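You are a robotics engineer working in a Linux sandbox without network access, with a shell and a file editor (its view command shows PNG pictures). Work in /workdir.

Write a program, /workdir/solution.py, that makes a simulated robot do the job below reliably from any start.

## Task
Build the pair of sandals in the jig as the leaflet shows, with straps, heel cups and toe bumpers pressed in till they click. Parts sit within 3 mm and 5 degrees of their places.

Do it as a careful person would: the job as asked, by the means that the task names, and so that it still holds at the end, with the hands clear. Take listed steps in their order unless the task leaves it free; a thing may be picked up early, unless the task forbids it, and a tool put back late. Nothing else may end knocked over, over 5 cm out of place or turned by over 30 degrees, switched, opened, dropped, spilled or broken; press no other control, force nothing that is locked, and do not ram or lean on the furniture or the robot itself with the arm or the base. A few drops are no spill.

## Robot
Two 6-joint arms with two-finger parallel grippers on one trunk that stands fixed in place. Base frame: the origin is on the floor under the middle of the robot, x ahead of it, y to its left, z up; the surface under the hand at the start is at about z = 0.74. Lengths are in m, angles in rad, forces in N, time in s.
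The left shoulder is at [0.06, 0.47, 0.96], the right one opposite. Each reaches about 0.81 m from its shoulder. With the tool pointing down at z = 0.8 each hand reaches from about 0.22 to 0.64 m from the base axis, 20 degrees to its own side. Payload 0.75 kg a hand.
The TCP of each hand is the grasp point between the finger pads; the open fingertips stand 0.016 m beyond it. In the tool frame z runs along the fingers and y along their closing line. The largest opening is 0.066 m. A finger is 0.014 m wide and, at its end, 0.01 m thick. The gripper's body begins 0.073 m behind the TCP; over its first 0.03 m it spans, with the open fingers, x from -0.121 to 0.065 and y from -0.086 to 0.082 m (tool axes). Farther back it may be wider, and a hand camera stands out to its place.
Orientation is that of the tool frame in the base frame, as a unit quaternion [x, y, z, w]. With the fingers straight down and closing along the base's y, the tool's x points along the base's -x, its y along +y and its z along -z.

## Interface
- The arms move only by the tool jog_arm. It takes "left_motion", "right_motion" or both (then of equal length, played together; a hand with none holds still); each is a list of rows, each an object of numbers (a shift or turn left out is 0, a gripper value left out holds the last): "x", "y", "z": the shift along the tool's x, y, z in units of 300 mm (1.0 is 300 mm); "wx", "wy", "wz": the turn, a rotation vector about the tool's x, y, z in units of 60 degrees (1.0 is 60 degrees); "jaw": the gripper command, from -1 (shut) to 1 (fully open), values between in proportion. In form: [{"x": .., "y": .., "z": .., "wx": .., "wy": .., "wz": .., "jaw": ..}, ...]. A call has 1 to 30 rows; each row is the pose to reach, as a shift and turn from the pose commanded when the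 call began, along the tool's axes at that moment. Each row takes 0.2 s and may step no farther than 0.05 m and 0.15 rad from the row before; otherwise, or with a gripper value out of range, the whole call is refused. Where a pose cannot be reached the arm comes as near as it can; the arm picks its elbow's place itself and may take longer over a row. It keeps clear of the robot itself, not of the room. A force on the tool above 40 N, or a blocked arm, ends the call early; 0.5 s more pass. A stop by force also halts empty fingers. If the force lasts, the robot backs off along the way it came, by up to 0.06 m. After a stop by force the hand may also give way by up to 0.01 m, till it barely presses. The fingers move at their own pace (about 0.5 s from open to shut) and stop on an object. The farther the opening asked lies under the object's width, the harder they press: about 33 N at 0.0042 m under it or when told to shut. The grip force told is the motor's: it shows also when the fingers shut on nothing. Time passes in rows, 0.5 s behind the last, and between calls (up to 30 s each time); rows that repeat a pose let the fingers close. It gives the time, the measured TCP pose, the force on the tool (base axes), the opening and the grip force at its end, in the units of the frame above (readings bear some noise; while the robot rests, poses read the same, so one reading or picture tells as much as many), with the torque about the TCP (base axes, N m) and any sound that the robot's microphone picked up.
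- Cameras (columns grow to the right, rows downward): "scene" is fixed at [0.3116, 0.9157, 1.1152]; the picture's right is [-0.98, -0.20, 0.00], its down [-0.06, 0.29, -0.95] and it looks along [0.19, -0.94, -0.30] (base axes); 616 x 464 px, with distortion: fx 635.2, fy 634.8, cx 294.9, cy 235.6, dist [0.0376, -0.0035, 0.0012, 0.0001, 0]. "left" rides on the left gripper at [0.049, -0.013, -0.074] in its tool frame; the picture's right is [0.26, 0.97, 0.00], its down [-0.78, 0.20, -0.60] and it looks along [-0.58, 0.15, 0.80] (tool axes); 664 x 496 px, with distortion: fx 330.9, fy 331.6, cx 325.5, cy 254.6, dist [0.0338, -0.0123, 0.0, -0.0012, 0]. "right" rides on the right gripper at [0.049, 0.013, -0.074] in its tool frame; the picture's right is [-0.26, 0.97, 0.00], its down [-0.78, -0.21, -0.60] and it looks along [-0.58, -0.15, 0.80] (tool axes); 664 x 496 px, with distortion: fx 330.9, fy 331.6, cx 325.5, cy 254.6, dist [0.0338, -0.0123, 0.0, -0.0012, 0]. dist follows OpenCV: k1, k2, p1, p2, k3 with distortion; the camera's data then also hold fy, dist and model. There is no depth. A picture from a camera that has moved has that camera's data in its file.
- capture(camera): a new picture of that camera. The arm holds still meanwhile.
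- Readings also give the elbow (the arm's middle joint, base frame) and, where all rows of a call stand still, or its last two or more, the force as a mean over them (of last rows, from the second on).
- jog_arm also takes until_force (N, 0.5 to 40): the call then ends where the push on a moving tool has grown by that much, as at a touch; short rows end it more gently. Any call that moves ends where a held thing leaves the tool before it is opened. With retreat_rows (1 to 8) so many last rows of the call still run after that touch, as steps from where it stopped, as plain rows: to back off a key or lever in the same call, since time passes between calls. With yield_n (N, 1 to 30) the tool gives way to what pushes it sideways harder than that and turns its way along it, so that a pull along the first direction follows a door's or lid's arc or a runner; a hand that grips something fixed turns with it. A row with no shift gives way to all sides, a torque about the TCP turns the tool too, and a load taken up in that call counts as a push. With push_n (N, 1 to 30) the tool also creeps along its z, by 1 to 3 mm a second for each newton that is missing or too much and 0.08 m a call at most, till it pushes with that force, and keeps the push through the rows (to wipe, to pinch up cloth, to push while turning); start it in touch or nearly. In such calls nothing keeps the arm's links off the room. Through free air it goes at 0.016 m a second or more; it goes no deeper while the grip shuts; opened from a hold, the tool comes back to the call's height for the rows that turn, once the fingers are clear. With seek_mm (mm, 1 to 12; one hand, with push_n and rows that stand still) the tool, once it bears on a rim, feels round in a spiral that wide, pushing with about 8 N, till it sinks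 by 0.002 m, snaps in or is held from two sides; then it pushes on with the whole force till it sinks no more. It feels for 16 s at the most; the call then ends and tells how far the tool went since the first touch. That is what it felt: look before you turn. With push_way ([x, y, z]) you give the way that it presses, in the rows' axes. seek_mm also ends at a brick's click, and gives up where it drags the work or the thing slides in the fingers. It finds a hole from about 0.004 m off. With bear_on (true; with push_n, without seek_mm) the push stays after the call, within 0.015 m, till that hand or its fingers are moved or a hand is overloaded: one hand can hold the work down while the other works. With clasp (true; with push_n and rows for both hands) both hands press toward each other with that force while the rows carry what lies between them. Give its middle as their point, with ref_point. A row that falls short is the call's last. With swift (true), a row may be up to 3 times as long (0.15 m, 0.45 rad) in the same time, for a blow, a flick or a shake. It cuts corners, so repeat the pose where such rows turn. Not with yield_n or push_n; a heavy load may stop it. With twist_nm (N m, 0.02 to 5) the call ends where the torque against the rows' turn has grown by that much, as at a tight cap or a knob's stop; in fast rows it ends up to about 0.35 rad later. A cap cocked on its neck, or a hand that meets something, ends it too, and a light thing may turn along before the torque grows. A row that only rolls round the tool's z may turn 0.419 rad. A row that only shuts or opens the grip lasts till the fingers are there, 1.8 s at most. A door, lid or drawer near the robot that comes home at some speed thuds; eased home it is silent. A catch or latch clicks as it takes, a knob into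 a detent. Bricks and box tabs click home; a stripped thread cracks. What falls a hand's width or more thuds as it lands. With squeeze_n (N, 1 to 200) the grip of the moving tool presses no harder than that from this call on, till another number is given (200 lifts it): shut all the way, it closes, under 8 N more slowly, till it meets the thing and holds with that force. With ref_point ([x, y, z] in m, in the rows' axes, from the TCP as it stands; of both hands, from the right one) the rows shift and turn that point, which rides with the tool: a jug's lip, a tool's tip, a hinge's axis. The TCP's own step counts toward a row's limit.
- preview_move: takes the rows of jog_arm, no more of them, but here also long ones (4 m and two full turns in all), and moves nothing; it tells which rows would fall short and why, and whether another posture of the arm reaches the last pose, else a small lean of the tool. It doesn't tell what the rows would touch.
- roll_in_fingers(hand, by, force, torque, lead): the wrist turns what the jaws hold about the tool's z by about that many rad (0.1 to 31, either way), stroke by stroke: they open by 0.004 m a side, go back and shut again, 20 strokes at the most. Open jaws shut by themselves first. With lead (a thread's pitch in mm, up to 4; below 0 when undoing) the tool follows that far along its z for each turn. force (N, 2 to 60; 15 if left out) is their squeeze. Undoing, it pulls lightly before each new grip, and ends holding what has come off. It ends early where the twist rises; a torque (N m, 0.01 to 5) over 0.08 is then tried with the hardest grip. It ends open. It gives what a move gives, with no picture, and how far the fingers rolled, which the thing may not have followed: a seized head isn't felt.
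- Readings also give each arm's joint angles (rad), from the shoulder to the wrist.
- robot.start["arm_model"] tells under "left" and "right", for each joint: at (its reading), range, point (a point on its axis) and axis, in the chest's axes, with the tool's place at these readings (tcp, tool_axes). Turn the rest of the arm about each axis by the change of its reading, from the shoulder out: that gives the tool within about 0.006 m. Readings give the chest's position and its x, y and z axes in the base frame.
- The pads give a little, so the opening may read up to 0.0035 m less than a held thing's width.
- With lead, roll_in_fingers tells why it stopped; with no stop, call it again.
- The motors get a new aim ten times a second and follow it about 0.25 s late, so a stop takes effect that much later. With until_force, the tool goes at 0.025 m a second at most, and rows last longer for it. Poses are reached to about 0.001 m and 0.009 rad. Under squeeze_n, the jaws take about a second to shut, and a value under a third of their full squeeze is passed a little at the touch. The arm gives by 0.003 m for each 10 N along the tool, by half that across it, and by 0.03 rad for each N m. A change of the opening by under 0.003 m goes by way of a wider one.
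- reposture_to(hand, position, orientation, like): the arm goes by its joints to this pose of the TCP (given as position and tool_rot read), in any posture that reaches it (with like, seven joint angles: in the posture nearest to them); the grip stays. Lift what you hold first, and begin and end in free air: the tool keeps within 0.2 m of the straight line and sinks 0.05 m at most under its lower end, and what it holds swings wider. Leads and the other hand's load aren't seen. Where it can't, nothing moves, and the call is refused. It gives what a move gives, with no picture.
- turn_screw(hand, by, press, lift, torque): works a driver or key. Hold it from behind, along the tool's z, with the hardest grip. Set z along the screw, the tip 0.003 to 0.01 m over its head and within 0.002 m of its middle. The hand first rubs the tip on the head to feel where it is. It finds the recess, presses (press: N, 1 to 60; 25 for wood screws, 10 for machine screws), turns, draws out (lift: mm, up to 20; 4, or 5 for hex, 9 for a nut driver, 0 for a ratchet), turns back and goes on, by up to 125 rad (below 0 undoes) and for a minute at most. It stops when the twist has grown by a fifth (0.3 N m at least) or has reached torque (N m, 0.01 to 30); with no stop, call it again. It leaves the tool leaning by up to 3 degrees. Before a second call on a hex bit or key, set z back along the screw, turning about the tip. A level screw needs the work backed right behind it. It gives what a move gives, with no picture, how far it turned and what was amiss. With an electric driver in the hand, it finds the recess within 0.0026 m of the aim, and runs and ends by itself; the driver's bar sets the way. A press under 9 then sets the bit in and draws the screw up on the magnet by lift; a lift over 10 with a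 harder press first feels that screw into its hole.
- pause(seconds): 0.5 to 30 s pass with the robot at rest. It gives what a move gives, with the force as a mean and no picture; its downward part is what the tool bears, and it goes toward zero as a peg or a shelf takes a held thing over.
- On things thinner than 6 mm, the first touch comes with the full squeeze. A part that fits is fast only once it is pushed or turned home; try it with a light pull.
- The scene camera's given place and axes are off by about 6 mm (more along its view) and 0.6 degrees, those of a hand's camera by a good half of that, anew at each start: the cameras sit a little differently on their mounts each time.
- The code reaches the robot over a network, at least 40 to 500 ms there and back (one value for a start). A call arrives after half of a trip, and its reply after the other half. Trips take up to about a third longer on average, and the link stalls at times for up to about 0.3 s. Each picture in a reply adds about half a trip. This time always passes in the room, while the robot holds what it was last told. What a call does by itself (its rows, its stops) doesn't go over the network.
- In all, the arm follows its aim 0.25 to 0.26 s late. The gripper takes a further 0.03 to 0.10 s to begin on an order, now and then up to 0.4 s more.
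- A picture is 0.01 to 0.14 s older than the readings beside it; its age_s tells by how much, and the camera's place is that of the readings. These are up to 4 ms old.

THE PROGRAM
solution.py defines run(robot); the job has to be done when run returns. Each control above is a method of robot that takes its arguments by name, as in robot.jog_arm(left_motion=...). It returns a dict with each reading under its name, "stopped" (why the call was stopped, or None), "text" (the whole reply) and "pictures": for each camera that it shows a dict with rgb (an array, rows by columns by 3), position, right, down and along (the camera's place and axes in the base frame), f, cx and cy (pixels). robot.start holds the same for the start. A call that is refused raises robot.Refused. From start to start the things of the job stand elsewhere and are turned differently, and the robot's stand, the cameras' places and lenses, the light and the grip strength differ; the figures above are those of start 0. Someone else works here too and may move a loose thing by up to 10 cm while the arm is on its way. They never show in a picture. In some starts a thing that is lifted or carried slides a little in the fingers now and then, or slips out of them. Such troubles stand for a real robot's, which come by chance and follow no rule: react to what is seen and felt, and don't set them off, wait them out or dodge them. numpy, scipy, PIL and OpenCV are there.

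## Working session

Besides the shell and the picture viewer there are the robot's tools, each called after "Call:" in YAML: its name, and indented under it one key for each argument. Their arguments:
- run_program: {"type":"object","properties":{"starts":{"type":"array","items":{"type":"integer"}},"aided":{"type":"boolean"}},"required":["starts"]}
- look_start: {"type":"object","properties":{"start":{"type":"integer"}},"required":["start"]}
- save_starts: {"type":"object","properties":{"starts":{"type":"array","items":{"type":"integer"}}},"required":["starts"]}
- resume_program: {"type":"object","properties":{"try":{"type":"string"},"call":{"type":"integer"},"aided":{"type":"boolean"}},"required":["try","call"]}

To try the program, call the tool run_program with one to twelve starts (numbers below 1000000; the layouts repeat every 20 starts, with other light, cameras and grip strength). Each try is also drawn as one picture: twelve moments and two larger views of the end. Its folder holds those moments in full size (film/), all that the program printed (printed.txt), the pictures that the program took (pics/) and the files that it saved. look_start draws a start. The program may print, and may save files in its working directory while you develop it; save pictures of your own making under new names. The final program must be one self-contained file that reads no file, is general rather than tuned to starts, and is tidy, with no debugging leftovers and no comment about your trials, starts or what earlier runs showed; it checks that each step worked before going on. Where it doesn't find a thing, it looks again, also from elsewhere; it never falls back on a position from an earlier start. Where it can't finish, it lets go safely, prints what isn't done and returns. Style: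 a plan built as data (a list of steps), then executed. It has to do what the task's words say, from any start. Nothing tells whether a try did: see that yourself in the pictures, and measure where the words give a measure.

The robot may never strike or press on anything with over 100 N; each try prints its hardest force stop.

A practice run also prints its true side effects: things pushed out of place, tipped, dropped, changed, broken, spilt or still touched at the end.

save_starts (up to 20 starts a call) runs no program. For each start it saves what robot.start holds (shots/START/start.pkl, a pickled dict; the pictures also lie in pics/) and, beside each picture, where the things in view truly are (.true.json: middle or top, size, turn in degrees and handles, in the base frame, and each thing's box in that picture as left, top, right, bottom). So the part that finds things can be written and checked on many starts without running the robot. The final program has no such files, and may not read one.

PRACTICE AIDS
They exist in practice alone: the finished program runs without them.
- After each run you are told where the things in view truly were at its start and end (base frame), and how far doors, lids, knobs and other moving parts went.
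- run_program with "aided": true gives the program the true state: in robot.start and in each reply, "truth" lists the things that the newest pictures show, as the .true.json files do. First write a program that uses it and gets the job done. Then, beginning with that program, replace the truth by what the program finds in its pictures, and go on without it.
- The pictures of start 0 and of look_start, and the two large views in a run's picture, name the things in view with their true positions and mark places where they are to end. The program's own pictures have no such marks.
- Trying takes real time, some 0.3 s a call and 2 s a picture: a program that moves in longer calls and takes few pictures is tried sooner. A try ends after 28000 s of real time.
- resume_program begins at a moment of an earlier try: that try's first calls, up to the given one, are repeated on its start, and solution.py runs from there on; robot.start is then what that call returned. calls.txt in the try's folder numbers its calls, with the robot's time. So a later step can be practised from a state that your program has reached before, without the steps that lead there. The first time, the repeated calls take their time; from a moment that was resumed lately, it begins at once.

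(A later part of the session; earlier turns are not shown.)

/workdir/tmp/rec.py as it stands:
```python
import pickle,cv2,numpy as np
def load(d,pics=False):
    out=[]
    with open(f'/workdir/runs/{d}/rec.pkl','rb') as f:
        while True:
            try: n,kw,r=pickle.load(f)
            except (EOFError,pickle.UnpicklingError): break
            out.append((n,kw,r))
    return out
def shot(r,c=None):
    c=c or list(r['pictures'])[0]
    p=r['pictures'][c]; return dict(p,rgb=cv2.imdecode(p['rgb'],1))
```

```bash
cd /workdir && cat src/f_world.py
```

```text
# ---------------------------------------------------------------- what is known of the bench

Fit = namedtuple("Fit", "view information pull quality count extra")


def spread(shift, turn):
    """A covariance from standard deviations in mm and degrees."""
    return np.diag(np.r_[np.array(shift) * MM, np.array(turn) * DEG] ** 2)


def lever(arm):
    """Takes a nudge about one point to the same nudge about a point that lies at arm from it."""
    out = np.eye(6)
    out[:3, 3:] = -np.cross(np.eye(3), arm)
    return out


NOTHING = np.zeros((6, 6))
FIT_ERROR = spread([0.12, 0.12, 0.25], [0.12, 0.12, 0.08])
FOUND = spread([8, 8, 0.05], [0.02, 0.02, 8])
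LOOSE = spread([1, 1, 0], [0, 0, 1])
RELEASED = spread([2, 2, 3], [2, 2, 2])
HELD = spread([0.15, 0.05, 0.15], [0.15, 0.4, 0.15])
SLID = spread([3.5, 0.4, 3.5], [1.5, 8, 1.5])
SEATED = spread([0.3, 0.3, 0.1], [0.1, 0.1, 0.4])
FALLEN = spread([8, 8, 1], [3, 3, 8])
CROOKED = spread([4, 4, 5], [9, 9, 6])
GOOD = 0.45


def coarse_search(picture, contour, view, covariance, random):
    """The likeliest placing of a contour among those that the covariance allows, by the colours alone."""
    contour = Contour(*(column[::len(contour.pixel) // 110 + 1] for column in contour))
    arms = contour.point @ view[:3, :3].T
    weight = np.linalg.inv(covariance)
    mean, scatter = np.zeros(6), covariance * 1.7
    for _ in range(7):
        deltas = np.vstack([mean, random.multivariate_normal(mean, scatter, 240, method="eigh")])
        turns = Rotation.from_rotvec(deltas[:, 3:]).as_matrix()
        pixels = picture.project(arms @ turns.transpose(0, 2, 1) + (view[:3, 3] + deltas[:, :3])[:, None])
        width = np.sqrt(np.mean(np.sum((pixels - pixels[0]) * contour.across, 2) ** 2))
        blur = next(b for b in (2, 4, 8, 14) if width < 3 * b or b == 14)
        scores = picture.agreement(contour, pixels, blur) / len(arms) - 0.002 * np.sum(deltas @ weight * deltas, 1)
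        best = deltas[np.argsort(-scores)[:20]]
        mean, scatter = best[:10].mean(0), np.cov(best.T) * 1.2 + scatter * 0.1
        if width < 2.5:
            break
    return nudged(view, mean)


def edge_slopes(picture, contour, view):
    """How far each contour point moves along its normal (px) for a nudge of the view."""
    arms = contour.point @ view[:3, :3].T
    along = np.einsum("ni,nij->nj", contour.across, picture.slopes(arms + view[:3, 3]))
    return np.c_[along, np.cross(arms, along)]


def fit_edges(picture, outline, expected, covariance, view):
    """Draws a view onto the picture's edges. outline(view) gives the contour."""
    weight = np.linalg.inv(covariance)
    for reach in (7, 4, 3):
        contour = outline(view)
        if len(contour.pixel) < 10:
            return None
        offsets, clarity = picture.find_edges(contour, reach)
        slopes, start, step = edge_slopes(picture, contour, view), difference(view, expected), np.zeros(6)
        for scale in (reach / 2, reach / 3, reach / 4):
            misses = offsets - slopes @ step
            weights = clarity / (contour.doubt ** 2 + 0.3) / (1 + (misses / np.hypot(scale, contour.doubt / 2)) ** 2) ** 2
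            information = slopes.T @ (slopes * weights[:, None]) / 3
            pull = slopes.T @ (weights * offsets) / 3 + information @ start
            step = np.linalg.solve(information + weight, pull) - start
        view = nudged(expected, start + step)
    hits = np.minimum(2 * clarity, 1) * np.exp(-0.5 * (offsets - slopes @ step) ** 2 / (0.6 + contour.doubt ** 2))
    return Fit(view, information, pull, float(hits.mean()), float(hits.sum()), NOTHING)


def calibrate_mount(hand, picture):
    """Places the hand's camera by the edges of the open fingers. Tells whether they were seen."""
    def outline(view):
        points, ways = [], []
        for side in (1, -1):
            front, back, outer, inner = finger_points(hand.gap, side)[:4]
            for a, b, shares in ((outer, front, (0.5, 0.97, 14)), (front, back, (0.25, 0.75, 5)),
                                 (back, inner, (0.04, 0.6, 14))):
                points.append(a + np.linspace(*shares)[:, None] * (b - a))
                ways.append(np.tile((a - b) * side * 0.01, (shares[2], 1)))
        points = np.vstack(points)
        pixels = picture.project(apply(view, points))
        across = unit(picture.project(apply(view, points + np.vstack(ways))) - pixels)[:, ::-1] * [1, -1]
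        count = len(points)
        return Contour(points, pixels, across, np.full(count, "black", object), np.zeros(count, bool), np.full(count, 0.3))

    expected, covariance = inverse(MOUNTS[hand.name]), spread([3, 3, 4], [0.25] * 3)
    picture.unmask()
    start = coarse_search(picture, outline(expected), expected, covariance, np.random.default_rng(0))
    fit = fit_edges(picture, outline, expected, covariance, start)
    if fit is None or fit.quality < 0.6:
        return False
    hand.mount = inverse(fit.view)
    return True


class World:
    """A Kalman filter over the arms' trims and the poses of all things, fed by the hands' pictures."""

    def __init__(self, robot):
        self.link = Link(robot)
        self.hands = {1: Hand(self.link, "left"), -1: Hand(self.link, "right")}
        self.jig, self.rack = Body("jig", 0, jig_prisms()), Body("rack", 0, rack_prisms())
        self.parts = {(kind, side): Body(kind, side, part_prisms(kind, side)) for kind in COLOURS for side in (1, -1)}
        self.bodies = [self.jig, self.rack, *self.parts.values()]
        size = 0
        for thing in (*self.hands.values(), *self.bodies):
            length = len(TRIM_DOUBT) if isinstance(thing, Hand) else 6
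            thing.slot, size = slice(size, size + length), size + length
        self.covariance = np.zeros((size, size))
        for hand in self.hands.values():
            self.covariance[hand.slot, hand.slot] = np.diag(TRIM_DOUBT ** 2)
        self.random = np.random.default_rng(0)

    @property
    def midline(self):
        """The y that parts the left hand's half of the bench from the right hand's."""
        return 0.0 if self.jig.pose is None else self.jig.pose[1, 3]

    def place(self, thing):
        """The pose of a body or of a hand's tool in the base frame."""
        if thing is None:
            return np.eye(4)
        return thing.tool if isinstance(thing, Hand) else self.place(thing.parent) @ thing.pose

    def put(self, body, parent, relative, covariance):
        body.parent, body.pose = parent, relative
        self.covariance[body.slot], self.covariance[:, body.slot] = 0, 0
        self.loosen(body, covariance)

    def hand_over(self, body, parent, covariance):
        self.put(body, parent, inverse(self.place(parent)) @ self.place(body), covariance)

    def lose(self, body):
        if body.pose is not None:
            body.last_place = self.place(body)
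        self.put(body, None, None, NOTHING)

    def level(self, body, height):
        """Takes it as known that a body lies flat at a height in its parent."""
        up = body.pose[:3, 2]
        miss = np.r_[0, 0, body.pose[2, 3] - height, np.cross(UP, up)]
        information = np.linalg.pinv(spread([0, 0, 0.1], [0.05, 0.05, 0]))
        self.update(np.eye(len(self.covariance))[body.slot], information, -information @ miss)

    def loosen(self, body, covariance):
        self.covariance[body.slot, body.slot] += covariance

    def known(self):
        return [body for body in self.bodies if body.pose is not None]

    def slopes(self, hand, body):
        """How the body's pose in the camera's frame changes with the state."""
        out = np.zeros((6, len(self.covariance)))
        origin, thing = self.place(body)[:3, 3], body
        while isinstance(thing, Body):
            out[:, thing.slot] = lever(origin - self.place(thing)[:3, 3]) @ turned(self.place(thing.parent)[:3, :3])
            thing = thing.parent
        for arm, sign in ((thing, 1), (hand, -1)):
            if arm is not None:
                tool, slopes = arm.true_pose(arm.angles)
                out[:, arm.slot] += sign * lever(origin - tool[:3, 3]) @ slopes
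        return turned(hand.camera[:3, :3].T) @ out

    def update(self, slopes, information, pull):
        shared = self.covariance @ slopes.T
        gain = shared @ np.linalg.inv(np.eye(len(pull)) + information @ slopes @ shared)
        change = gain @ pull
        self.covariance -= gain @ information @ shared.T
        self.covariance = (self.covariance + self.covariance.T) / 2
        for hand in self.hands.values():
            hand.trim += change[hand.slot]
        for body in self.known():
            body.pose = nudged(body.pose, change[body.slot])

    def fit(self, picture, hand, body, extra):
        """Fits a body, if it is in view. An extra covariance of its pose is drawn on only for a clearly better fit."""
        back = inverse(hand.camera)
        views = {other: back @ self.place(other) for other in self.known()}
        expected, slopes = views[body], self.slopes(hand, body)

        def outline(view):
            moved = view @ inverse(expected)
            along = [body] + [other for other in views if body.parent is None or other.parent is body]
            return picture.contour(body, list(views), {**views, **{other: moved @ views[other] for other in along}})

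        contour = outline(expected)
        if len(contour.pixel) < 14:
            return None
        moves, fits = edge_slopes(picture, contour, expected), []
        for added in [NOTHING] + [extra] * bool(extra.any()):
            covariance = slopes @ self.covariance @ slopes.T + slopes[:, body.slot] @ added @ slopes[:, body.slot].T + FIT_ERROR
            scatter = np.sqrt(np.percentile(np.sum(moves @ covariance * moves, 1), 90))
            starts = [fit.view for fit in fits[-1:]] or [expected] * int(scatter < 5)
            if scatter > 2.5:
                starts.append(coarse_search(picture, contour, expected, covariance, self.random))
            for start in starts:
                fit = fit_edges(picture, outline, expected, covariance, start)
                if fit:
                    fits.append(fit._replace(extra=added))
        return max(fits, key=lambda fit: fit.quality - 0.1 * fit.extra.any(), default=None)

    def accept(self, hand, body, fit):
        damping = np.linalg.inv(np.eye(6) + fit.information @ FIT_ERROR)
        self.loosen(body, fit.extra)
        self.update(self.slopes(hand, body), damping @ fit.information, damping @ fit.pull)

    def track(self, picture, hand, body, extra=NOTHING):
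        """Feeds the filter with a body's place in a picture. Tells whether it was seen."""
        fit = self.fit(picture, hand, body, extra)
        body.quality = fit.quality if fit else 0
        if fit and fit.quality > GOOD - 0.1 * (body.kind == "shank") and fit.count > 12:
            self.accept(hand, body, fit)
            picture.seen.add(body)
        return body in picture.seen

    def snap(self, hand):
        shot = self.link.call("capture", camera=hand.name)["pictures"][hand.name]
        if hand.gains is None:
            hand.gains = white_balance(shot["rgb"])
        picture = Picture(shot, hand.gains)
        picture.mask_fingers(hand.mount, hand.gap)
        moved = 1 if hand.looked_from is None else norm(difference(hand.tool, hand.looked_from) * [1, 1, 1, 0.2, 0.2, 0.2])
        kept, hand.looked_from = 0.75 * np.exp(-moved / 0.1), hand.tool
        rows = np.arange(len(self.covariance))[hand.slot][WANDER]
        hand.trim[WANDER] *= kept
        self.covariance[rows] *= kept
        self.covariance[:, rows] *= kept
        self.covariance[rows, rows] += (1 - kept ** 2) * TRIM_DOUBT[WANDER] ** 2
        return picture

    def look(self, hand, subject=None, extra=NOTHING, distance=0.2):
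        """Takes a picture and fits the things near the tool; the subject may be off by an extra covariance."""
        picture = self.snap(hand)
        for body in self.known():
            tip = apply(inverse(self.place(body)), hand.tool[:3, 3])
            if body.parent is None and body.side:
                self.loosen(body, LOOSE)
            if norm(np.clip(tip, *body.box) - tip) < distance and body is not subject and not isinstance(body.parent, Hand):
                self.track(picture, hand, body)
        if subject is not None and subject is not hand.load:
            self.track(picture, hand, subject, extra)
        if hand.load is not None:
            self.loosen(hand.load, HELD)
            self.track(picture, hand, hand.load, extra if subject is hand.load else SLID)
        return picture

    def candidates(self, picture, hand, body, area, face, ground):
        """Poses in an area at which the body, resting on a face, matches the colours best."""
        cell, eye = body.cell, hand.camera[:3, 3]
        solid = body.solid @ face.T
        height = 0.6 * np.ptp(solid[:, 2])
        solid = solid - [*(face @ body.middle)[:2], solid[:, 2].min() + height]
        xs, ys = np.meshgrid(np.arange(*area[:2], cell), np.arange(*area[2:], cell))
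        points = np.dstack([xs, ys, ground(np.dstack([xs, ys])) + height])
        seen = apply(inverse(hand.camera), points)
        pixels, like = picture.project(seen), picture.likeness(body.prisms[0].colour)
        usual = min(np.median(like[picture.clear > 0]), 0.7)
        like = sample((like - usual) / (1 - usual) * picture.clear, pixels) * (seen[..., 2] > 0.03)
        twin = self.parts.get((body.kind, -body.side))
        if twin is not None and twin.pose is not None:
            back = inverse(self.place(twin))
            like[twin.hides(apply(back, eye), apply(back, 2 * points.reshape(-1, 3) - eye)).reshape(xs.shape)] = 0
        sight = points.reshape(-1, 3)[np.argmax(cv2.GaussianBlur(like, (0, 0), body.radius / cell / 2))] - eye
        half, found = int(1.5 * body.radius / cell) + 5, []
        for turn in np.arange(-40, 41, 10) if body is self.jig else np.arange(0, 360, 12):
            spots = solid @ rz(turn * DEG).T
            cells = np.rint((spots - spots[:, 2:] * sight / sight[2])[:, :2] / cell).astype(int) + half
            inside = np.zeros((2 * half + 1,) * 2, np.float32)
            inside[tuple(np.clip(cells, 0, 2 * half).T[::-1])] = 1
            ring = cv2.dilate(inside, np.ones((7, 7))) - inside
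            scores = cv2.filter2D(like, -1, inside / inside.sum() - 0.8 * ring / ring.sum(), borderType=cv2.BORDER_CONSTANT)
            for _ in range(2):
                at = np.unravel_index(np.argmax(scores), scores.shape)
                found.append((scores[at], *(points[at] - UP * height), turn * DEG))
                scores[np.hypot(xs - xs[at], ys - ys[at]) < 0.03] = 0
        chosen = []
        for score, *spot, turn in sorted(found, reverse=True):
            new = all(norm(spot - other) > 0.015 or np.cos(turn - angle) < 0.8 for other, angle in chosen)
            if new and score > max(0.15, 0.7 * max(found)[0]):
                chosen.append((np.array(spot), turn))
        return [body.resting(spot, rz(turn) @ face) for spot, turn in chosen[:5]]

    def search(self, picture, hand, body, area, hints=()):
        """Seeks a thing in an area (x from, x to, y from, y to). With hints at its pose, it may have fallen anyhow."""
        self.put(body, None, None, NOTHING)
        ground, doubt = Relief(self).ground, FALLEN if hints else FOUND * (25 if body is self.jig else 1)
        twin, trials = self.parts.get((body.kind, -body.side)), []
        faces = [UPRIGHT] + TOPPLED.get(body.kind, []) * bool(hints)
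        guesses = [guess for face in faces for guess in self.candidates(picture, hand, body, area, face, ground)]
        for guess in [*guesses, *hints]:
            self.put(body, None, guess, doubt)
            fit = self.fit(picture, hand, body, CROOKED * bool(hints))
            if fit and fit.quality > GOOD and fit.count > (100 if body.radius > 0.05 else 14):
                middle = apply(hand.camera @ fit.view, body.middle)
                if twin is None or twin.pose is None or norm(apply(self.place(twin), twin.middle) - middle) > 0.012:
                    trials.append((fit.count * (fit.quality - 0.1 * fit.extra.any()) ** 2, fit, guess))
        if not trials:
            self.put(body, None, None, NOTHING)
            return False
        _, fit, guess = max(trials, key=lambda trial: trial[0])
        self.put(body, None, guess, doubt)
        self.accept(hand, body, fit)
        body.quality = fit.quality
        picture.seen.add(body)
        return True
```

```bash
cd /workdir && ls runs/020_start8/pics | tail -22; cat runs/020_start8/printed.txt | tail -8; cat tmp/pics.py; sed -n 380,402p runs/020_start8/calls.txt | cut -c1-200
```

```text
461_left.json
461_left.png
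463_left.json
463_left.png
466_left.json
466_left.png
468_left.json
468_left.png
470_left.json
470_left.png
473_left.json
473_left.png
476_left.json
476_left.png
478_left.json
478_left.png
481_left.json
481_left.png
483_left.json
483_left.png
485_left.json
485_left.png
Trouble: no hand can take the left instep strap where it lie Trouble: no hand can take the left instep strap where it lie Trouble: no hand can take the left instep strap where it lie Trouble: no hand can take the left instep strap where it lie Trouble: no hand can take the left instep strap where it lie Not done: left instep strap, right instep strap, right middl
calls 432 pics 122 real 1126 cpu 116
import sys; sys.path[:0]=['/workdir/tmp']
import rec,cv2,numpy as np
# usage: pics.py out.png cols scale run:call run:call ...
ims=[]; cache={}
for a in sys.argv[4:]:
    d,c=a.split(':')
    if d not in cache: cache[d]=rec.load(d)
    c=int(c)
    while cache[d][c][0]!='capture': c-=1
    im=rec.shot(cache[d][c][2])['rgb'][...,::-1].copy(); s=float(sys.argv[3])
    im=cv2.resize(im,(int(664*s),int(496*s)),interpolation=cv2.INTER_AREA); cv2.putText(im,a,(4,14),0,.45,(0,255,255),1); ims.append(im)
n=int(sys.argv[2]); ims+=[ims[0]*0]*(-len(ims)%n)
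cv2.imwrite(sys.argv[1],np.vstack([np.hstack(ims[i:i+n]) for i in range(0,len(ims),n)]))
380 867.8 s jog_arm
381 868.1 s capture
382 872.4 s jog_arm
383 872.7 s capture
384 875.8 s jog_arm
385 878.1 s jog_arm
386 880.9 s jog_arm
387 883.7 s jog_arm
388 884.0 s capture
389 887.9 s jog_arm
390 890.4 s jog_arm
391 896.2 s jog_arm
392 898.2 s jog_arm
393 898.5 s capture
394 903.3 s jog_arm
395 903.6 s capture
396 907.6 s jog_arm
397 907.9 s capture
398 914.0 s jog_arm
399 914.2 s capture
400 918.4 s jog_arm
401 918.7 s capture
402 924.7 s jog_arm
```

```bash
cd /workdir && cat src/c_models.py; cat src/b_shapes.py | head -140
```

```text
# ---------------------------------------------------------------- the things of the job (mm; left sandal, toe to +x)

SOLE = curve(@sole@, closed=True)
POCKETS = {"heel cushion": @heel@, "shank": @shank@, "ball cushion": @ball@}
INSERTS = {"heel cushion": (22, 22, 11), "shank": (48, 10, @shankr@), "ball cushion": (32, 22, @ballr@)}
SOCKETS = {"heel cup": @cuph@,
           "toe bumper": @bumh@,
           "instep strap": @insh@,
           "middle strap": @midh@,
           "toe strap": @toeh@}
WALLS = {"heel cup": (@cup@, @cupw@, @cuptop@),
         "toe bumper": (@bum@, @bumw@, @bumtop@)}
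ARCHES = {"instep strap": @ins@,
          "middle strap": @mid@,
          "toe strap": @toe@}
COLOURS = {"outsole": "white", "footbed": "cork", "shank": "black", "heel cushion": "blue", "ball cushion": "pink",
           "heel cup": "teal", "toe bumper": "purple", "instep strap": "red", "middle strap": "orange",
           "toe strap": "yellow"}
SOLE_HEIGHT, TREAD, PEG = 12.0, @tread@, @peg@
PLATE, NEST = @plate@, @nest@
RACK = @rack@
RACK_PLACES = dict(zip(SOCKETS, zip((@cupx@, @bumx@, 0, 0, 0), @slots@)))
UPRIGHT = np.eye(3)
TOPPLED = {"heel cushion": [ry(90 * DEG)], "ball cushion": [rx(90 * DEG)], "shank": [rx(90 * DEG)],
           **dict.fromkeys(WALLS, [ry(90 * DEG), ry(-90 * DEG), rx(180 * DEG)]), **dict.fromkeys(ARCHES, [ry(90 * DEG)])}
ACROSS = np.array([[0.0, 0, 1], [1, 0, 0], [0, 1, 0]])


def pegs_of(kind):
    return np.array(SOCKETS[kind]) - np.mean(SOCKETS[kind], 0)


def pocket(kind):
    length, width, radius = INSERTS[kind]
    return oblong(*POCKETS[kind], length + @clear@, width + @clear@, radius + @clear@ / 2)


def sole_prisms(kind, side):
    flip = [1, side]
    pockets = [name for name in POCKETS if kind == "outsole" or name != "shank"]
    holes = [disc(x, y, @hole@) for places in SOCKETS.values() for x, y in places] + [pocket(name) for name in pockets]
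    holes = [hole * flip for hole in holes]
    if kind == "footbed":
        return [Prism(SOLE * flip, 0, SOLE_HEIGHT, "cork", (@bedbev@, @bedbev@), holes, hidden=["low"])]
    return [Prism(SOLE * flip, TREAD, SOLE_HEIGHT, "white", (0, @solebev@), holes, hidden=["low"]),
            Prism(SOLE * flip, 0, TREAD, "brown", hidden=["low", "high"], doubt=2)]


def part_prisms(kind, side):
    """A part's shape. Its origin is under its middle; that of a pegged part is where the pegs begin."""
    colour = COLOURS[kind]
    if kind in ("outsole", "footbed"):
        return sole_prisms(kind, side)
    if kind in INSERTS:
        height, bevel = (14, @shankbev@) if kind == "shank" else (20, @cushbev@)
        return [Prism(oblong(0, 0, *INSERTS[kind]), 0, height, colour, (bevel, bevel), doubt=0.2)]
    if kind in WALLS:
        half, width, height = WALLS[kind]
        body = Prism(band(curve(both_halves(half, 1)), width, True), 0, height, colour, (0, @cupbev@), doubt=0.2)
    else:
        arch = curve(both_halves(ARCHES[kind], 0))
        outline = band(arch, np.interp(arch[:, 1:], (0, arch[:, 1].max()), @strapw@))
        body = Prism(outline, -8, 8, colour, (@strapbev@, @strapbev@), axes=ACROSS, doubt=0.25)
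    return [body] + [Prism(disc(x, y, @pegd@), -PEG, 0, "peg", (@pegbev@, 0), doubt=0.15, hidden=["high"])
                     for x, y in pegs_of(kind)]


def jig_prisms():
    length, width, height = PLATE
    prisms = [Prism(oblong(0, 0, length, width, @plater@), 0, height, "green", (0, 0.5), doubt=0.5)]
    loop = resampled(SOLE)
    outward = unit(np.roll(loop, -8, 0) - np.roll(loop, 8, 0))[:, ::-1] * [1, -1]
    line = loop + outward * (@ribgap@ + @ribw@ / 2)
    heel_end, toe_end = @ribends@
    for chosen in (loop[:, 0] < heel_end, loop[:, 0] > toe_end):
        start = np.argmax(chosen & ~np.roll(chosen, 1))
        rib = band(np.roll(line, -start, 0)[:chosen.sum():4], @ribw@) + NEST
        prisms += [Prism(rib * [1, side], height, height + @ribh@, "grey", (0, @ribbev@)) for side in (1, -1)]
    return prisms


def rack_prisms():
    length, width, height = RACK
    holes = [disc(x + dx, side * y + dy, @hole@) for kind, (x, y) in RACK_PLACES.items()
             for side in (1, -1) for dx, dy in pegs_of(kind)]
    return [Prism(oblong(0, 0, width, length, @rackr@), 0, height, "green", (0, @rackbev@), holes, doubt=0.5)]


def rack_place(kind, side):
    x, y = RACK_PLACES[kind]
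    return pose(np.array([x, side * y, RACK[2]]) * MM)


def seat(kind, side):
    """Where a part belongs: an outsole in the jig, the others in the frame of the sole that takes them."""
    if kind == "outsole":
        place = (*NEST, 5)
    elif kind == "footbed":
        place = (0, 0, SOLE_HEIGHT)
    elif kind in POCKETS:
        place = (*POCKETS[kind], TREAD)
    else:
        place = (*np.mean(SOCKETS[kind], 0), SOLE_HEIGHT)
    return pose(np.array(place) * [MM, side * MM, MM])


class Body:
    """A rigid thing. Its pose is given in its parent: the base frame (None), another body or a hand's tool."""

    def __init__(self, kind, side, prisms):
        self.kind, self.side, self.prisms = kind, side, prisms
        self.parent, self.pose, self.slot, self.quality = None, None, None, 0
        self.last_place, self.askew = None, False
        self.rims = [prism.rims() for prism in prisms]
        self.points = np.vstack([rims.reshape(-1, 3) for rims in self.rims])
        self.box = np.array([self.points.min(0), self.points.max(0)])
        self.middle, self.radius = self.box.mean(0), norm(self.box[1] - self.box[0]) / 2
        self.cell = np.clip(self.radius / 30, 2 * MM, 4 * MM)
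        lattice = np.stack(np.meshgrid(*(np.arange(*ends, 0.6 * self.cell) for ends in self.box.T)), -1).reshape(-1, 3)
        self.solid = lattice[self.holds(lattice)]

    def __str__(self):
        return {1: "left ", -1: "right ", 0: ""}[self.side] + self.kind

    def edges(self, eye, spacing):
        return Edges(*(np.concatenate(column) for column in zip(*(p.edges(eye, spacing) for p in self.prisms))))

    def hides(self, eye, points):
        return np.any([prism.hides(eye, points) for prism in self.prisms], 0)

    def holds(self, points):
        return np.any([prism.depth(points @ prism.axes / MM) > 0 for prism in self.prisms], 0)

    def resting(self, spot, axes):
        """The pose in which the body, turned to these axes, rests with its middle over a spot."""
        return pose(spot - np.r_[(axes @ self.middle)[:2], (self.points @ axes[2]).min()], axes)


# ---------------------------------------------------------------- shapes (outlines in mm)

def resampled(points, step=0.25):
    """A closed outline with evenly spaced points, counter-clockwise."""
    points = np.asarray(points, float)
    ring = np.vstack([points, points[:1]])
    if np.sum(ring[:-1, 0] * ring[1:, 1] - ring[1:, 0] * ring[:-1, 1]) < 0:
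        ring = ring[::-1]
    along = np.r_[0, np.cumsum(np.linalg.norm(np.diff(ring, axis=0), axis=1))]
    at = np.linspace(0, along[-1], int(along[-1] / step), endpoint=False)
    return np.c_[np.interp(at, along, ring[:, 0]), np.interp(at, along, ring[:, 1])]


def curve(points, closed=False, count=300):
    points = np.asarray(points, float)
    if closed:
        points = np.vstack([points, points[:1]])
    along = np.r_[0, np.cumsum(np.linalg.norm(np.diff(points, axis=0), axis=1))]
    spline = CubicSpline(along, points, bc_type="periodic" if closed else "not-a-knot")
    return spline(np.linspace(0, along[-1], count, endpoint=not closed))


def oblong(x, y, length, width, radius):
    corners = []
    for quarter, (sx, sy) in enumerate(((1, 1), (-1, 1), (-1, -1), (1, -1))):
        angle = (quarter + np.linspace(0, 1, 13)) * np.pi / 2
        corners.append(np.c_[x + sx * (length / 2 - radius) + radius * np.cos(angle),
                             y + sy * (width / 2 - radius) + radius * np.sin(angle)])
    return np.vstack(corners)


def disc(x, y, diameter):
    return oblong(x, y, diameter, diameter, diameter / 2)


def band(line, width, rounded=False):
    """The outline of a strip along a line, with square or round ends."""
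    tangent = unit(np.gradient(line, axis=0))
    side = tangent[:, ::-1] * [-1, 1]
    angle = np.linspace(0, np.pi, 13)[1:-1, None]
    outline = []
    for sign, end in ((1, -1), (-1, 0)):
        outline.append((line + sign * side * width / 2)[::sign])
        if rounded:
            outline.append(line[end] + sign * width / 2 * (np.cos(angle) * side[end] + np.sin(angle) * tangent[end]))
    return np.vstack(outline)


def both_halves(half, axis):
    """A line from its first half, which ends on the mirror line."""
    half = np.asarray(half, float)
    return np.vstack([half, half[-2::-1] * np.where(np.arange(2) == axis, -1, 1)])


Edges = namedtuple("Edges", "point normal tangent colour rim doubt")


class Prism:
    """An outline with holes, extruded from low to high along the z of its axes, with bevelled rims."""
    CELL = 0.4

    def __init__(self, outline, low, high, colour, bevel=(0, 0), holes=(), hole_bevel=0.0, axes=np.eye(3),
                 doubt=0.3, hidden=()):
        self.low, self.high, self.colour, self.axes = low, high, colour, axes
        self.bevel, self.hole_bevel, self.doubt, self.hidden = bevel, hole_bevel, doubt, hidden
        self.loops = [resampled(outline)] + [resampled(hole)[::-1] for hole in holes]
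        self.normals = [unit(np.roll(loop, -2, 0) - np.roll(loop, 2, 0))[:, ::-1] * [1, -1] for loop in self.loops]
        self.box = np.array([[*self.loops[0].min(0), low], [*self.loops[0].max(0), high]])
        self.corner = self.box[0, :2] - 2
        filled = np.zeros(((self.box[1, :2] + 2 - self.corner) / self.CELL).astype(int)[::-1], np.uint8)
        cv2.fillPoly(filled, [np.int32((loop - self.corner) / self.CELL * 16) for loop in self.loops], 1, shift=4)
        self.depth_map = (cv2.distanceTransform(filled, cv2.DIST_L2, 5) - 1) * self.CELL

    def rims(self):
        """Points round the lower and the upper rim (metres, in the body's frame)."""
        loop = self.loops[0][::6]
        return np.array([np.c_[loop, np.full(len(loop), level)] for level in (self.low, self.high)]) @ self.axes.T * MM

    def depth(self, points):
        """How far points (mm, in the prism's axes) lie inside it; negative outside."""
        cell = np.rint((points[..., :2] - self.corner) / self.CELL).astype(int)
        rows, columns = self.depth_map.shape
        side = self.depth_map[np.clip(cell[..., 1], 0, rows - 1), np.clip(cell[..., 0], 0, columns - 1)]
        under, over = self.high - points[..., 2], points[..., 2] - self.low
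        return np.minimum.reduce([side, under, over, (side + under - self.bevel[1]) * 0.7,
                                  (side + over - self.bevel[0]) * 0.7])

    def hides(self, eye, points):
        """Which points the prism hides from the eye (metres, in the body's frame)."""
        eye, points = eye @ self.axes / MM, points @ self.axes / MM
        way = np.where(abs(eye - points) < 1e-9, 1e-9, eye - points)
        cuts = (self.box[:, None] - points) / way
        first, last = np.maximum(cuts.min(0).max(1), 0), np.minimum(cuts.max(0).min(1), 1)
        hit = np.flatnonzero(first < last)
        out = np.zeros(len(points), bool)
        if len(hit):
            at = first[hit, None] + (last - first)[hit, None] * np.linspace(0.01, 0.99, 28)
            out[hit] = self.depth(points[hit, None] + at[..., None] * way[hit, None]).max(1) > 0.45
        return out

    def edges(self, eye, spacing):
        """Points along the contours that the eye sees, about spacing (mm) apart."""
        eye = eye @ self.axes / MM
        found = []

        def add(point, normal, tangent, is_hole):
            count = len(point)
            found.append((point, normal, tangent, np.full(count, is_hole),
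                          np.full(count, self.doubt * (0.4 if is_hole else 1))))

        add(*np.zeros((3, 0, 3)), False)
        for number, (loop, normals) in enumerate(zip(self.loops, self.normals)):
            is_hole = number > 0
            stride = max(1, min(int(spacing / 0.25), len(loop) // 12))
            flat, wall = (np.c_[v[::stride], np.zeros(len(v[::stride]))] for v in (loop, normals))
            for name, level, sign, bevel in (("low", self.low, -1, self.bevel[0]), ("high", self.high, 1, self.bevel[1])):
                if name in self.hidden and not is_hole or is_hole and (eye[2] - level) * sign < 0:
                    continue
                bevel = self.hole_bevel if is_hole else bevel
                sight, cap = flat + UP * level - eye, UP * sign
                a, b = np.sum(wall * sight, 1)[:, None], (sight @ cap)[:, None]
                keep = (a * b < 0)[:, 0] | is_hole
                normal = wall if is_hole else unit(abs(b) * wall + abs(a) * cap)
                point = flat + UP * level - bevel * np.where((abs(a) > abs(b)) | is_hole, wall, cap)
                add(point[keep], normal[keep], np.cross(UP, wall)[keep], is_hole)
            if not is_hole:
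                facing = np.sum(normals * (loop - eye[:2]), 1) > 0
                levels = np.arange(self.low + self.bevel[0] + spacing / 2, self.high - self.bevel[1] - 0.5, spacing)
                for at in np.flatnonzero(facing != np.roll(facing, 1)):
                    normal = unit(np.r_[(loop[at] - eye[:2])[::-1] * [1, -1], 0])
                    ones = np.ones((len(levels), 1))
                    add(np.c_[ones * loop[at], levels], ones * normal * np.sign(normal[:2] @ normals[at]), ones * UP, False)
        point, normal, tangent, rim, doubt = (np.concatenate(column) for column in zip(*found))
        return Edges(point @ self.axes.T * MM, normal @ self.axes.T, tangent @ self.axes.T,
                     np.full(len(point), self.colour, object), rim, doubt * MM)
```

```bash
cd /workdir/tmp && python pics.py m1.png 3 0.75 020_start8:383 020_start8:388 020_start8:393 020_start8:397 020_start8:399 020_start8:401 2>&1 | tail -3; cat /workdir/params.json | tr -d ' \n' | cut -c1-2500
```

```text
{"sole":[[-100.8840860475977,-0.12158734729561219],[-97.96576131371778,10.719324175699068],[-90.61113349144472,18.903852270853044],[-79.81839993384081,23.545680354283686],[-66.00313726121173,25.538676592350214],[-50.02230758197201,25.661897726459426],[-34.942428538440446,25.506313647237125],[-19.921090436234234,26.84843685169085],[-4.814911833234285,29.281542397365005],[8.118289578196132,31.80492834824059],[19.994299196563496,33.00017770212558],[34.94894033705866,32.04766109556793],[50.00404188852094,30.168077017998534],[64.9700812636985,25.49573728054918],[79.82034320938506,18.847687613208763],[91.70911684796347,10.57016727661361],[99.13669688084632,0.5819920367585126],[102.17400133874624,-9.102712437039624],[99.0420037273198,-20.242241681639584],[90.34510754171554,-29.05188323203878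],[78.12726335412383,-33.96593048869053],[62.93792868380558,-36.71248737781682],[47.95389829242293,-37.79021286332025],[33.087929928955276,-36.59926977882181],[18.141934509125548,-34.636776213120385],[5.047810093809483,-30.54841439493183],[-9.93167054952078,-28.084656105448108],[-27.976693498238905,-26.22261956068781],[-46.84965256558623,-24.93224588455377],[-64.93614340062275,-26.023279519229344],[-79.73920477855893,-23.990083101013422],[-90.56369911481718,-19.481001976601032],[-97.91629552616521,-11.173641205638571]],"heel":[-64.1564159155239,-0.20797674253060291],"shank":[-15.204369846246445,-0.0010335874494229857],"ball":[36.796010799686336,-2.58931845873107],"ballr":10.319775574123838,"cuph":[[-83.2,17.4],[-83.2,-18.0],[-92.7,-0.3]],"bumh":[[84.4,9.5],[84.4,-23.7],[93.3,-7.1]],"insh":[[-13.2,21.0],[-13.2,-21.0]],"midh":[[18.8,26.2],[18.8,-28.0]],"toeh":[[50.8,23.1],[50.8,-31.0]],"hole":6.350737640691622,"tread":5.0,"solebev":0.01,"bedbev":0.09557801081096144,"nest":[-0.9235907626122555,62.240328496376215],"plate":[243.91172177048054,235.9090104865739,5.364324007565106],"plater":8.12467705775228,"ribgap":0.8942118498864036,"ribw":9.072857044713272,"ribh":7.074908594558574,"ribbev":1.7476888071759513,"ribends":[-59.40405777200667,53.02871227479278],"rack":[840.7012044435513,39.35215136097961,22.789951746909583],"rackr":4.0,"rackbev":0.6,"slots":[43.091864676348116,126.18181688178676,209.2385934930596,292.31133974337695,375.6515977712581],"cupx":-1.249898228369729,"bumx":-0.38271946672162915,"peg":17.529344471280336,"pegd":5.595997585969995,"pegbev":1.4172023948796404,"cup":[[7.883250868102567,19.740538274261585],[-0.6937463047893815,13.105403448439079],[-4.221082069332453,6
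```

View /workdir/tmp/m1.png

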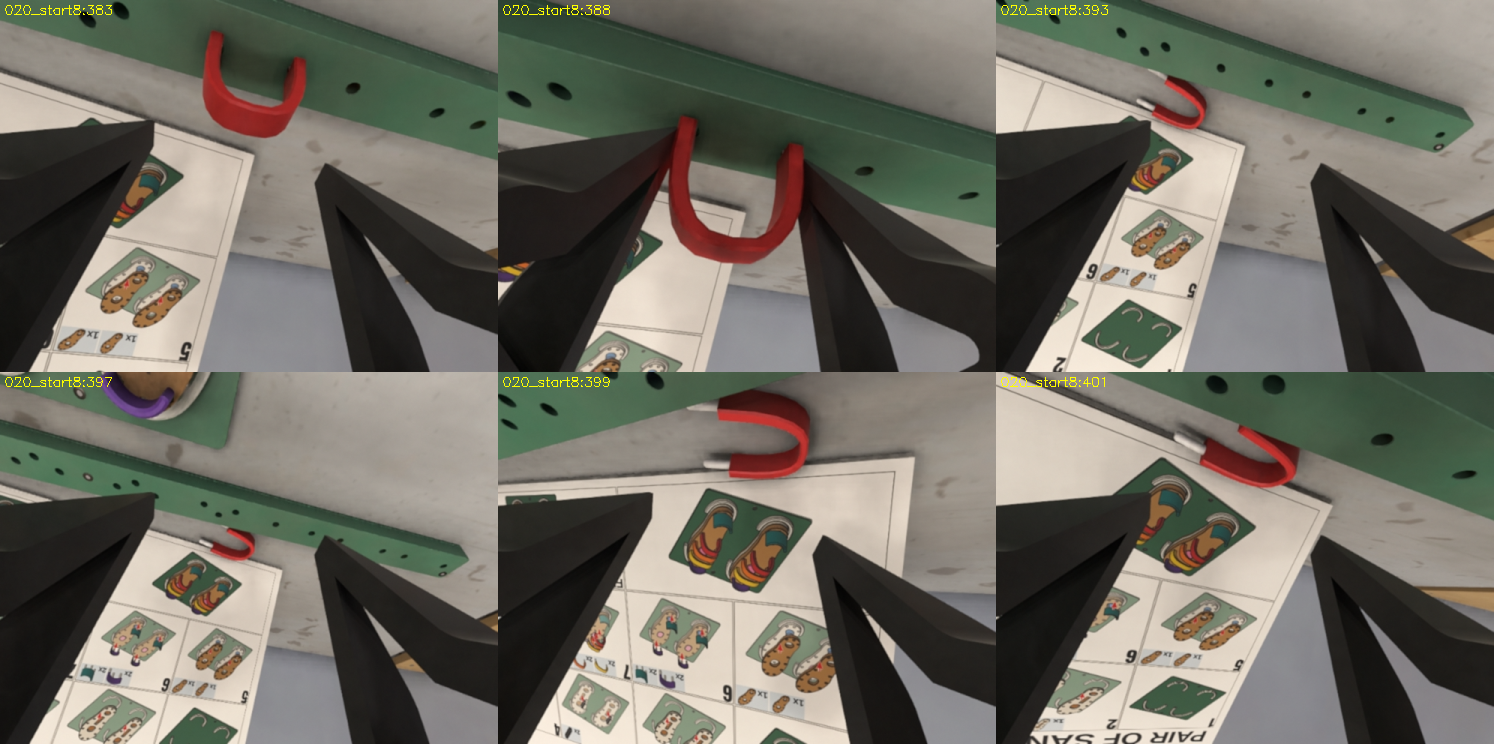

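```bash
cd /workdir && grep -H -B3 "left the tool\|slipped" runs/0{1[0-9],20}_*/log.txt | grep -i "left the tool\|slipped\|drawn\|held " | cut -c1-170 | sed 's/runs\///; s/log.txt//; s/; the commanded pose is now the measured one//' | head -70; for s in 1 18; do echo; n=$(grep -n "slipped" runs/020_start$s/log.txt | head -1 | cut -d: -f1); sed -n "$((n-9)),$((n+22))p" runs/020_start$s/log.txt | cut -c1-190; done
```

```text
011_start3/-[247] held 0.3 [ 0.5  0.6  1.7  0.1 -0.6 -0.1]
011_start3/:   !! [250] stopped in row 3 (right hand): the held thing left the tool None  [0.4, 0.4, 0.1] [-1.8, -
011_start3/:[250] TROUBLE the left heel cup slipped from the fingers
013_start3/-[116] held 0.81 [-1.2 -0.3 -0.1 -0.3  0.2  0.1]
013_start3/:[119] TROUBLE the left heel cup slipped from the fingers
014_start3/-[131] held 0.92 [ 2.8  0.7  2.9  0.1 -0.3  0.1]
014_start3/:   !! [134] stopped in row 6 (right hand): the held thing left the tool None  [-0.8, -0.4, 0.3] [-2.5,
014_start3/:[134] TROUBLE the left heel cup slipped from the fingers
015_start0/:   !! [22] stopped in row 7 (right hand): the held thing left the tool None  [1.9, -0.8, 1.4] [-4.2, -
015_start3/:   !! [42] stopped in row 2 (right hand): the held thing left the tool None  [0.0, -0.4, 0.4] [1.3, 2.
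017_start0/:   !! [120] stopped in row 11 (right hand): the held thing left the tool None  [-0.8, 0.5, 0.6] [1.0, 
017_start3/:   !! [70] stopped in row 13 (right hand): the held thing left the tool None  [-1.2, 0.8, 0.4] [1.6, 2
018_start10/-[244] held 0.91 [ 0.  -0.7  0.4 -0.2  0.3  0.1]
018_start10/-[245] drawn [ 1.3  0.8 25.6] 0.0425
018_start10/:   !! [246] stopped in row 3 (right hand): the held thing left the tool None  [0.3, -0.2, -0.5] [1.4,
018_start10/:[247] TROUBLE the left heel cup slipped from the fingers
018_start10/-[419] held 0.69 [ 0.9 -0.   1.3  0.2  0.  -0.4]
018_start10/:   !! [420] stopped in row 8 (right hand): the held thing left the tool None  [-1.9, 0.8, 0.5] [-0.9,
018_start10/-[420] drawn [ 0.7 -0.  22. ] 0.0425
018_start10/:[422] TROUBLE the right toe strap slipped from the fingers
018_start10/-[474] held 0.76 [-1.8 -0.  -1.9 -0.1  0.  -0.2]
018_start10/-[475] drawn [ 1.2  1.9 25.5] 0.0454
018_start10/:   !! [477] stopped in row 11 (right hand): the held thing left the tool pop  [0.1, 0.5, -0.5] [-2.4,
018_start10/:[477] TROUBLE the right instep strap slipped from the fingers
018_start11/-[464] held 0.68 [-2.4 -0.  -2.8 -0.1  0.3 -0.3]
018_start11/:   !! [465] stopped in row 12 (right hand): the held thing left the tool None  [1.3, -0.6, 0.2] [-1.2
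018_start11/-[465] drawn [ 3.3 -0.3 32.1] 0.0223
018_start11/:   !! [466] stopped in row 2 (right hand): the held thing left the tool None  [1.5, -0.7, 0.2] [3.2, 
018_start11/:[467] TROUBLE the right middle strap slipped from the fingers
018_start5/:   !! [406] stopped in row 9 (left hand): the held thing left the tool None  [2.5, -4.2, 0.9] [-0.4, -
018_start6/-[160] held 0.9 [ 0.3  0.2  1.  -0.3 -0.2  1.1]
018_start6/:   !! [162] stopped in row 13 (right hand): the held thing left the tool None  [2.9, -2.3, 0.9] [-0.1,
018_start6/:[162] TROUBLE the right heel cushion slipped from the fingers
018_start6/-[278] held 0.88 [ 2.   0.5  2.4 -0.3 -0.3  0.1]
018_start6/-[279] drawn [-3.   0.1 23.8] 0.0429
018_start6/:   !! [280] stopped in row 3 (right hand): the held thing left the tool None  [1.0, -1.5, -0.1] [-1.0,
018_start6/:[281] TROUBLE the left heel cup slipped from the fingers
018_start8/-[187] held 0.92 [-1.4  0.1 -0.   0.2  0.  -0.6]
018_start8/:   !! [189] stopped in row 2 (left hand): the held thing left the tool None  [-0.3, -0.3, -0.8] [0.7, 
018_start8/:[189] TROUBLE the left footbed slipped from the fingers
018_start9/-[281] held 0.89 [ 2.3  0.5  0.9 -0.1 -0.2 -0.3]
018_start9/-[282] drawn [-1.3 -0.5 25. ] 0.0429
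018_start9/:   !! [283] stopped in row 3 (right hand): the held thing left the tool None  [-0.2, -0.5, -0.5] [-5.0
018_start9/:[284] TROUBLE the left heel cup slipped from the fingers
020_start1/-[225] drawn [-1.   0.1 25.2] 0.0426
020_start1/:   !! [232] stopped in row 6 (right hand): the held thing left the tool None  [-0.4, -0.7, 0.1] [-0.7,
020_start1/:Trouble: the left heel cup slipped from the fingers.
020_start18/-[236] held 0.93 [ 1.7  0.3  1.5  0.3 -0.  -0.3]
020_start18/-[237] drawn [-0.8  0.3 25.4] 0.0428
020_start18/:   !! [239] stopped in row 7 (right hand): the held thing left the tool None  [0.9, -0.8, 0.6] [-2.3,
020_start18/:Trouble: the left heel cup slipped from the fingers.
020_start8/-[388] held 0.71 [-1.4 -0.1 -3.6  0.2  0.   0.3]
020_start8/-[389] drawn [ 2.6 -3.6 33.8] 0.0485
020_start8/:   !! [390] stopped in row 5 (left hand): the held thing left the tool None  [-7.6, 3.8, -0.3] [-0.8, 
020_start8/:Trouble: the left instep strap slipped from the fingers.

[220] reach [ 1.4  1.6  4.3  0.3 -0.1 -0.2]
[221] reach [ 0.8  0.1  2.1  0.2 -0.1 -0.2]
[222] reach [-0.2 -0.7  0.4 -0.1 -0.2  0. ]
[223] gap 0.0428 0.0425
[224] held 0.91 [ 1.4 -0.   2.3  0.2 -0.3 -0.1]
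[225] drawn [-1.   0.1 25.2] 0.0426
[230] hover 0 [ 0.6 -0.2 20.2  0.  -0.2 -0.2] 0.8
[231] sink 13.03 1.5 [ 3.4  1.  17.2  0.7 -0.3 -0.4] 1
   !! [232] stopped in row 6 (right hand): the held thing left the tool; the commanded pose is now the measured one None  [-0.4, -0.7, 0.1] [-0.7, -0.6, -0.2]
Trouble: the left heel cup slipped from the fingers.
[240] examine left heel cup 0.86 [-0.2  0.   0.2  0.2  0.2  0.3]
[242] examine left heel cup 0.81 [-0.   0.1 -0.1  0.   0.2 -0.2]
[242] located left heel cup True [0.3839 0.0059 0.7806] [ 26.   2. -41.]
[242] plan left heel cup left Hold(contact=(np.float64(7.5), np.float64(0.0), 22.0), width=np.float64(46.0), heading=0, cost=0, squeeze=200) (19, 0) cost 42 start 37 end 5 site 0
[246] seen 0.84 [-0.  -0.1 -0.1 -0.   0.   0.2]
[247] reach [ 0.7  0.3  0.5  0.  -0.2  0.2]
[248] gap 0.0465 0.046
[249] held 0.8 [-1.2  0.1 -3.6  0.3  0.6  0.3]
[250] drawn [-1.1  0.4 24.8] 0.0465
[256] hover 2 [ 0.2 -0.1 22.4 -0.1 -0.2  0. ] 0.85
[257] sink 13.03 1.5 [-1.1  1.   9.5  0.2  0.2  0.1] 1
   !! [258] None snap  [-1.5, -1.8, 8.8] [1.3, -0.2, 0.6]
[258] sink 0 5 [-1.4 -0.3  0.5 -0.1  0.2 -0.1] 2
[260] placed left heel cup [-0.7 -0.3  0.9 -0.1  0.2 -0.3] 0.91 2
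[260] == STEP fit toe bumper -1
[260] plan right toe bumper right Hold(contact=(-5.5, 0, 10), width=44, heading=0, cost=0, squeeze=200) (19, 0) cost 10 start 5 end 5 site 0
[264] seen 0.92 [-0.1  0.1  0.  -0.  -0.  -0. ]
[265] reach [-0.5  0.2 -1.  -0.   0.1 -0.1]
[266] gap 0.0437 0.044
[267] held 0.89 [-1.5  0.2 -4.2 -0.1  0.3  0.1]
[268] drawn [ 0.3 -0.1 25.9] 0.0437
[276] hover 3 [-0.4  0.2 19.4  0.   0.3  0.1] 0.8

[230] placed right heel cup [-0.4  0.6  1.1 -0.   0.2  0.1] 0.93 1
[230] == STEP fit heel cup 1
[230] plan left heel cup right Hold(contact=(np.float64(12.276012197928743), np.float64(2.1264176319013464), 19), width=np.float64(42.541818305704034), heading=24, cost=48, squeeze=8) (61, 3
[233] seen 0.95 [-0.2 -0.1  0.   0.  -0.   0.2]
[234] reach [0.4 1.7 1.  0.4 0.1 0.1]
[235] gap 0.0429 0.0425
[236] held 0.93 [ 1.7  0.3  1.5  0.3 -0.  -0.3]
[237] drawn [-0.8  0.3 25.4] 0.0428
   !! [239] stopped in row 7 (right hand): the held thing left the tool; the commanded pose is now the measured one None  [0.9, -0.8, 0.6] [-2.3, -4.2, 1.1]
Trouble: the left heel cup slipped from the fingers.
[245] examine left heel cup 0.83 [-1.1 -0.1  1.3  0.6 -0.2  0.4]
[247] examine left heel cup 0.71 [-0.4 -0.1  0.1 -0.2 -0.1 -0.2]
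[247] located left heel cup True [ 0.5341 -0.0028  0.7876] [ -1.  -1. -66.]
[247] plan left heel cup left Hold(contact=(np.float64(7.5), np.float64(0.0), 22.0), width=np.float64(46.0), heading=0, cost=0, squeeze=200) (25, 0) cost 20 start 12 end 8 site 0
[251] seen 0.84 [ 0.3  0.4  0.2  0.2 -0.1 -0. ]
[252] reach [-0.2  0.3  0.1 -0.  -0.2 -0.1]
[253] gap 0.0464 0.046
[254] held 0.85 [-2.2  0.1 -6.3 -0.2 -0.2  0.1]
[255] drawn [-0.  -0.3 28.3] 0.0464
[262] hover 1 [-0.6 -0.9 21.  -0.3  0.3  0.1] 0.91
[263] sink 13.03 1.5 [-1.   0.7 11.2  0.1  0.1  0.2] 1
   !! [264] None snap  [-2.1, 1.9, 10.3] [0.7, 0.7, 0.5]
[264] sink 0 5 [-0.7  0.2  0.8  0.  -0.1 -0. ] 2
[266] placed left heel cup [-0.7  0.2  1.2  0.1 -0.  -0.1] 0.91 2
[266] == STEP fit toe bumper -1
[266] plan right toe bumper right Hold(contact=(-5.5, 0, 10), width=44, heading=0, cost=0, squeeze=200) (22, 0) cost 13 start 7 end 7 site 0
[270] seen 0.87 [ 0.   0.1  0.   0.   0.  -0. ]
[271] reach [-0.3 -0.5  0.7  0.2 -0.1  0. ]
[272] gap 0.0434 0.044
[273] held 0.91 [-2.5 -0.1 -4.2 -0.   0.6 -0.3]
[274] drawn [ 1.3  1.6 29. ] 0.0434
[283] hover 4 [-0.4 -1.  21.  -0.2  0.6 -0. ] 0.76
```

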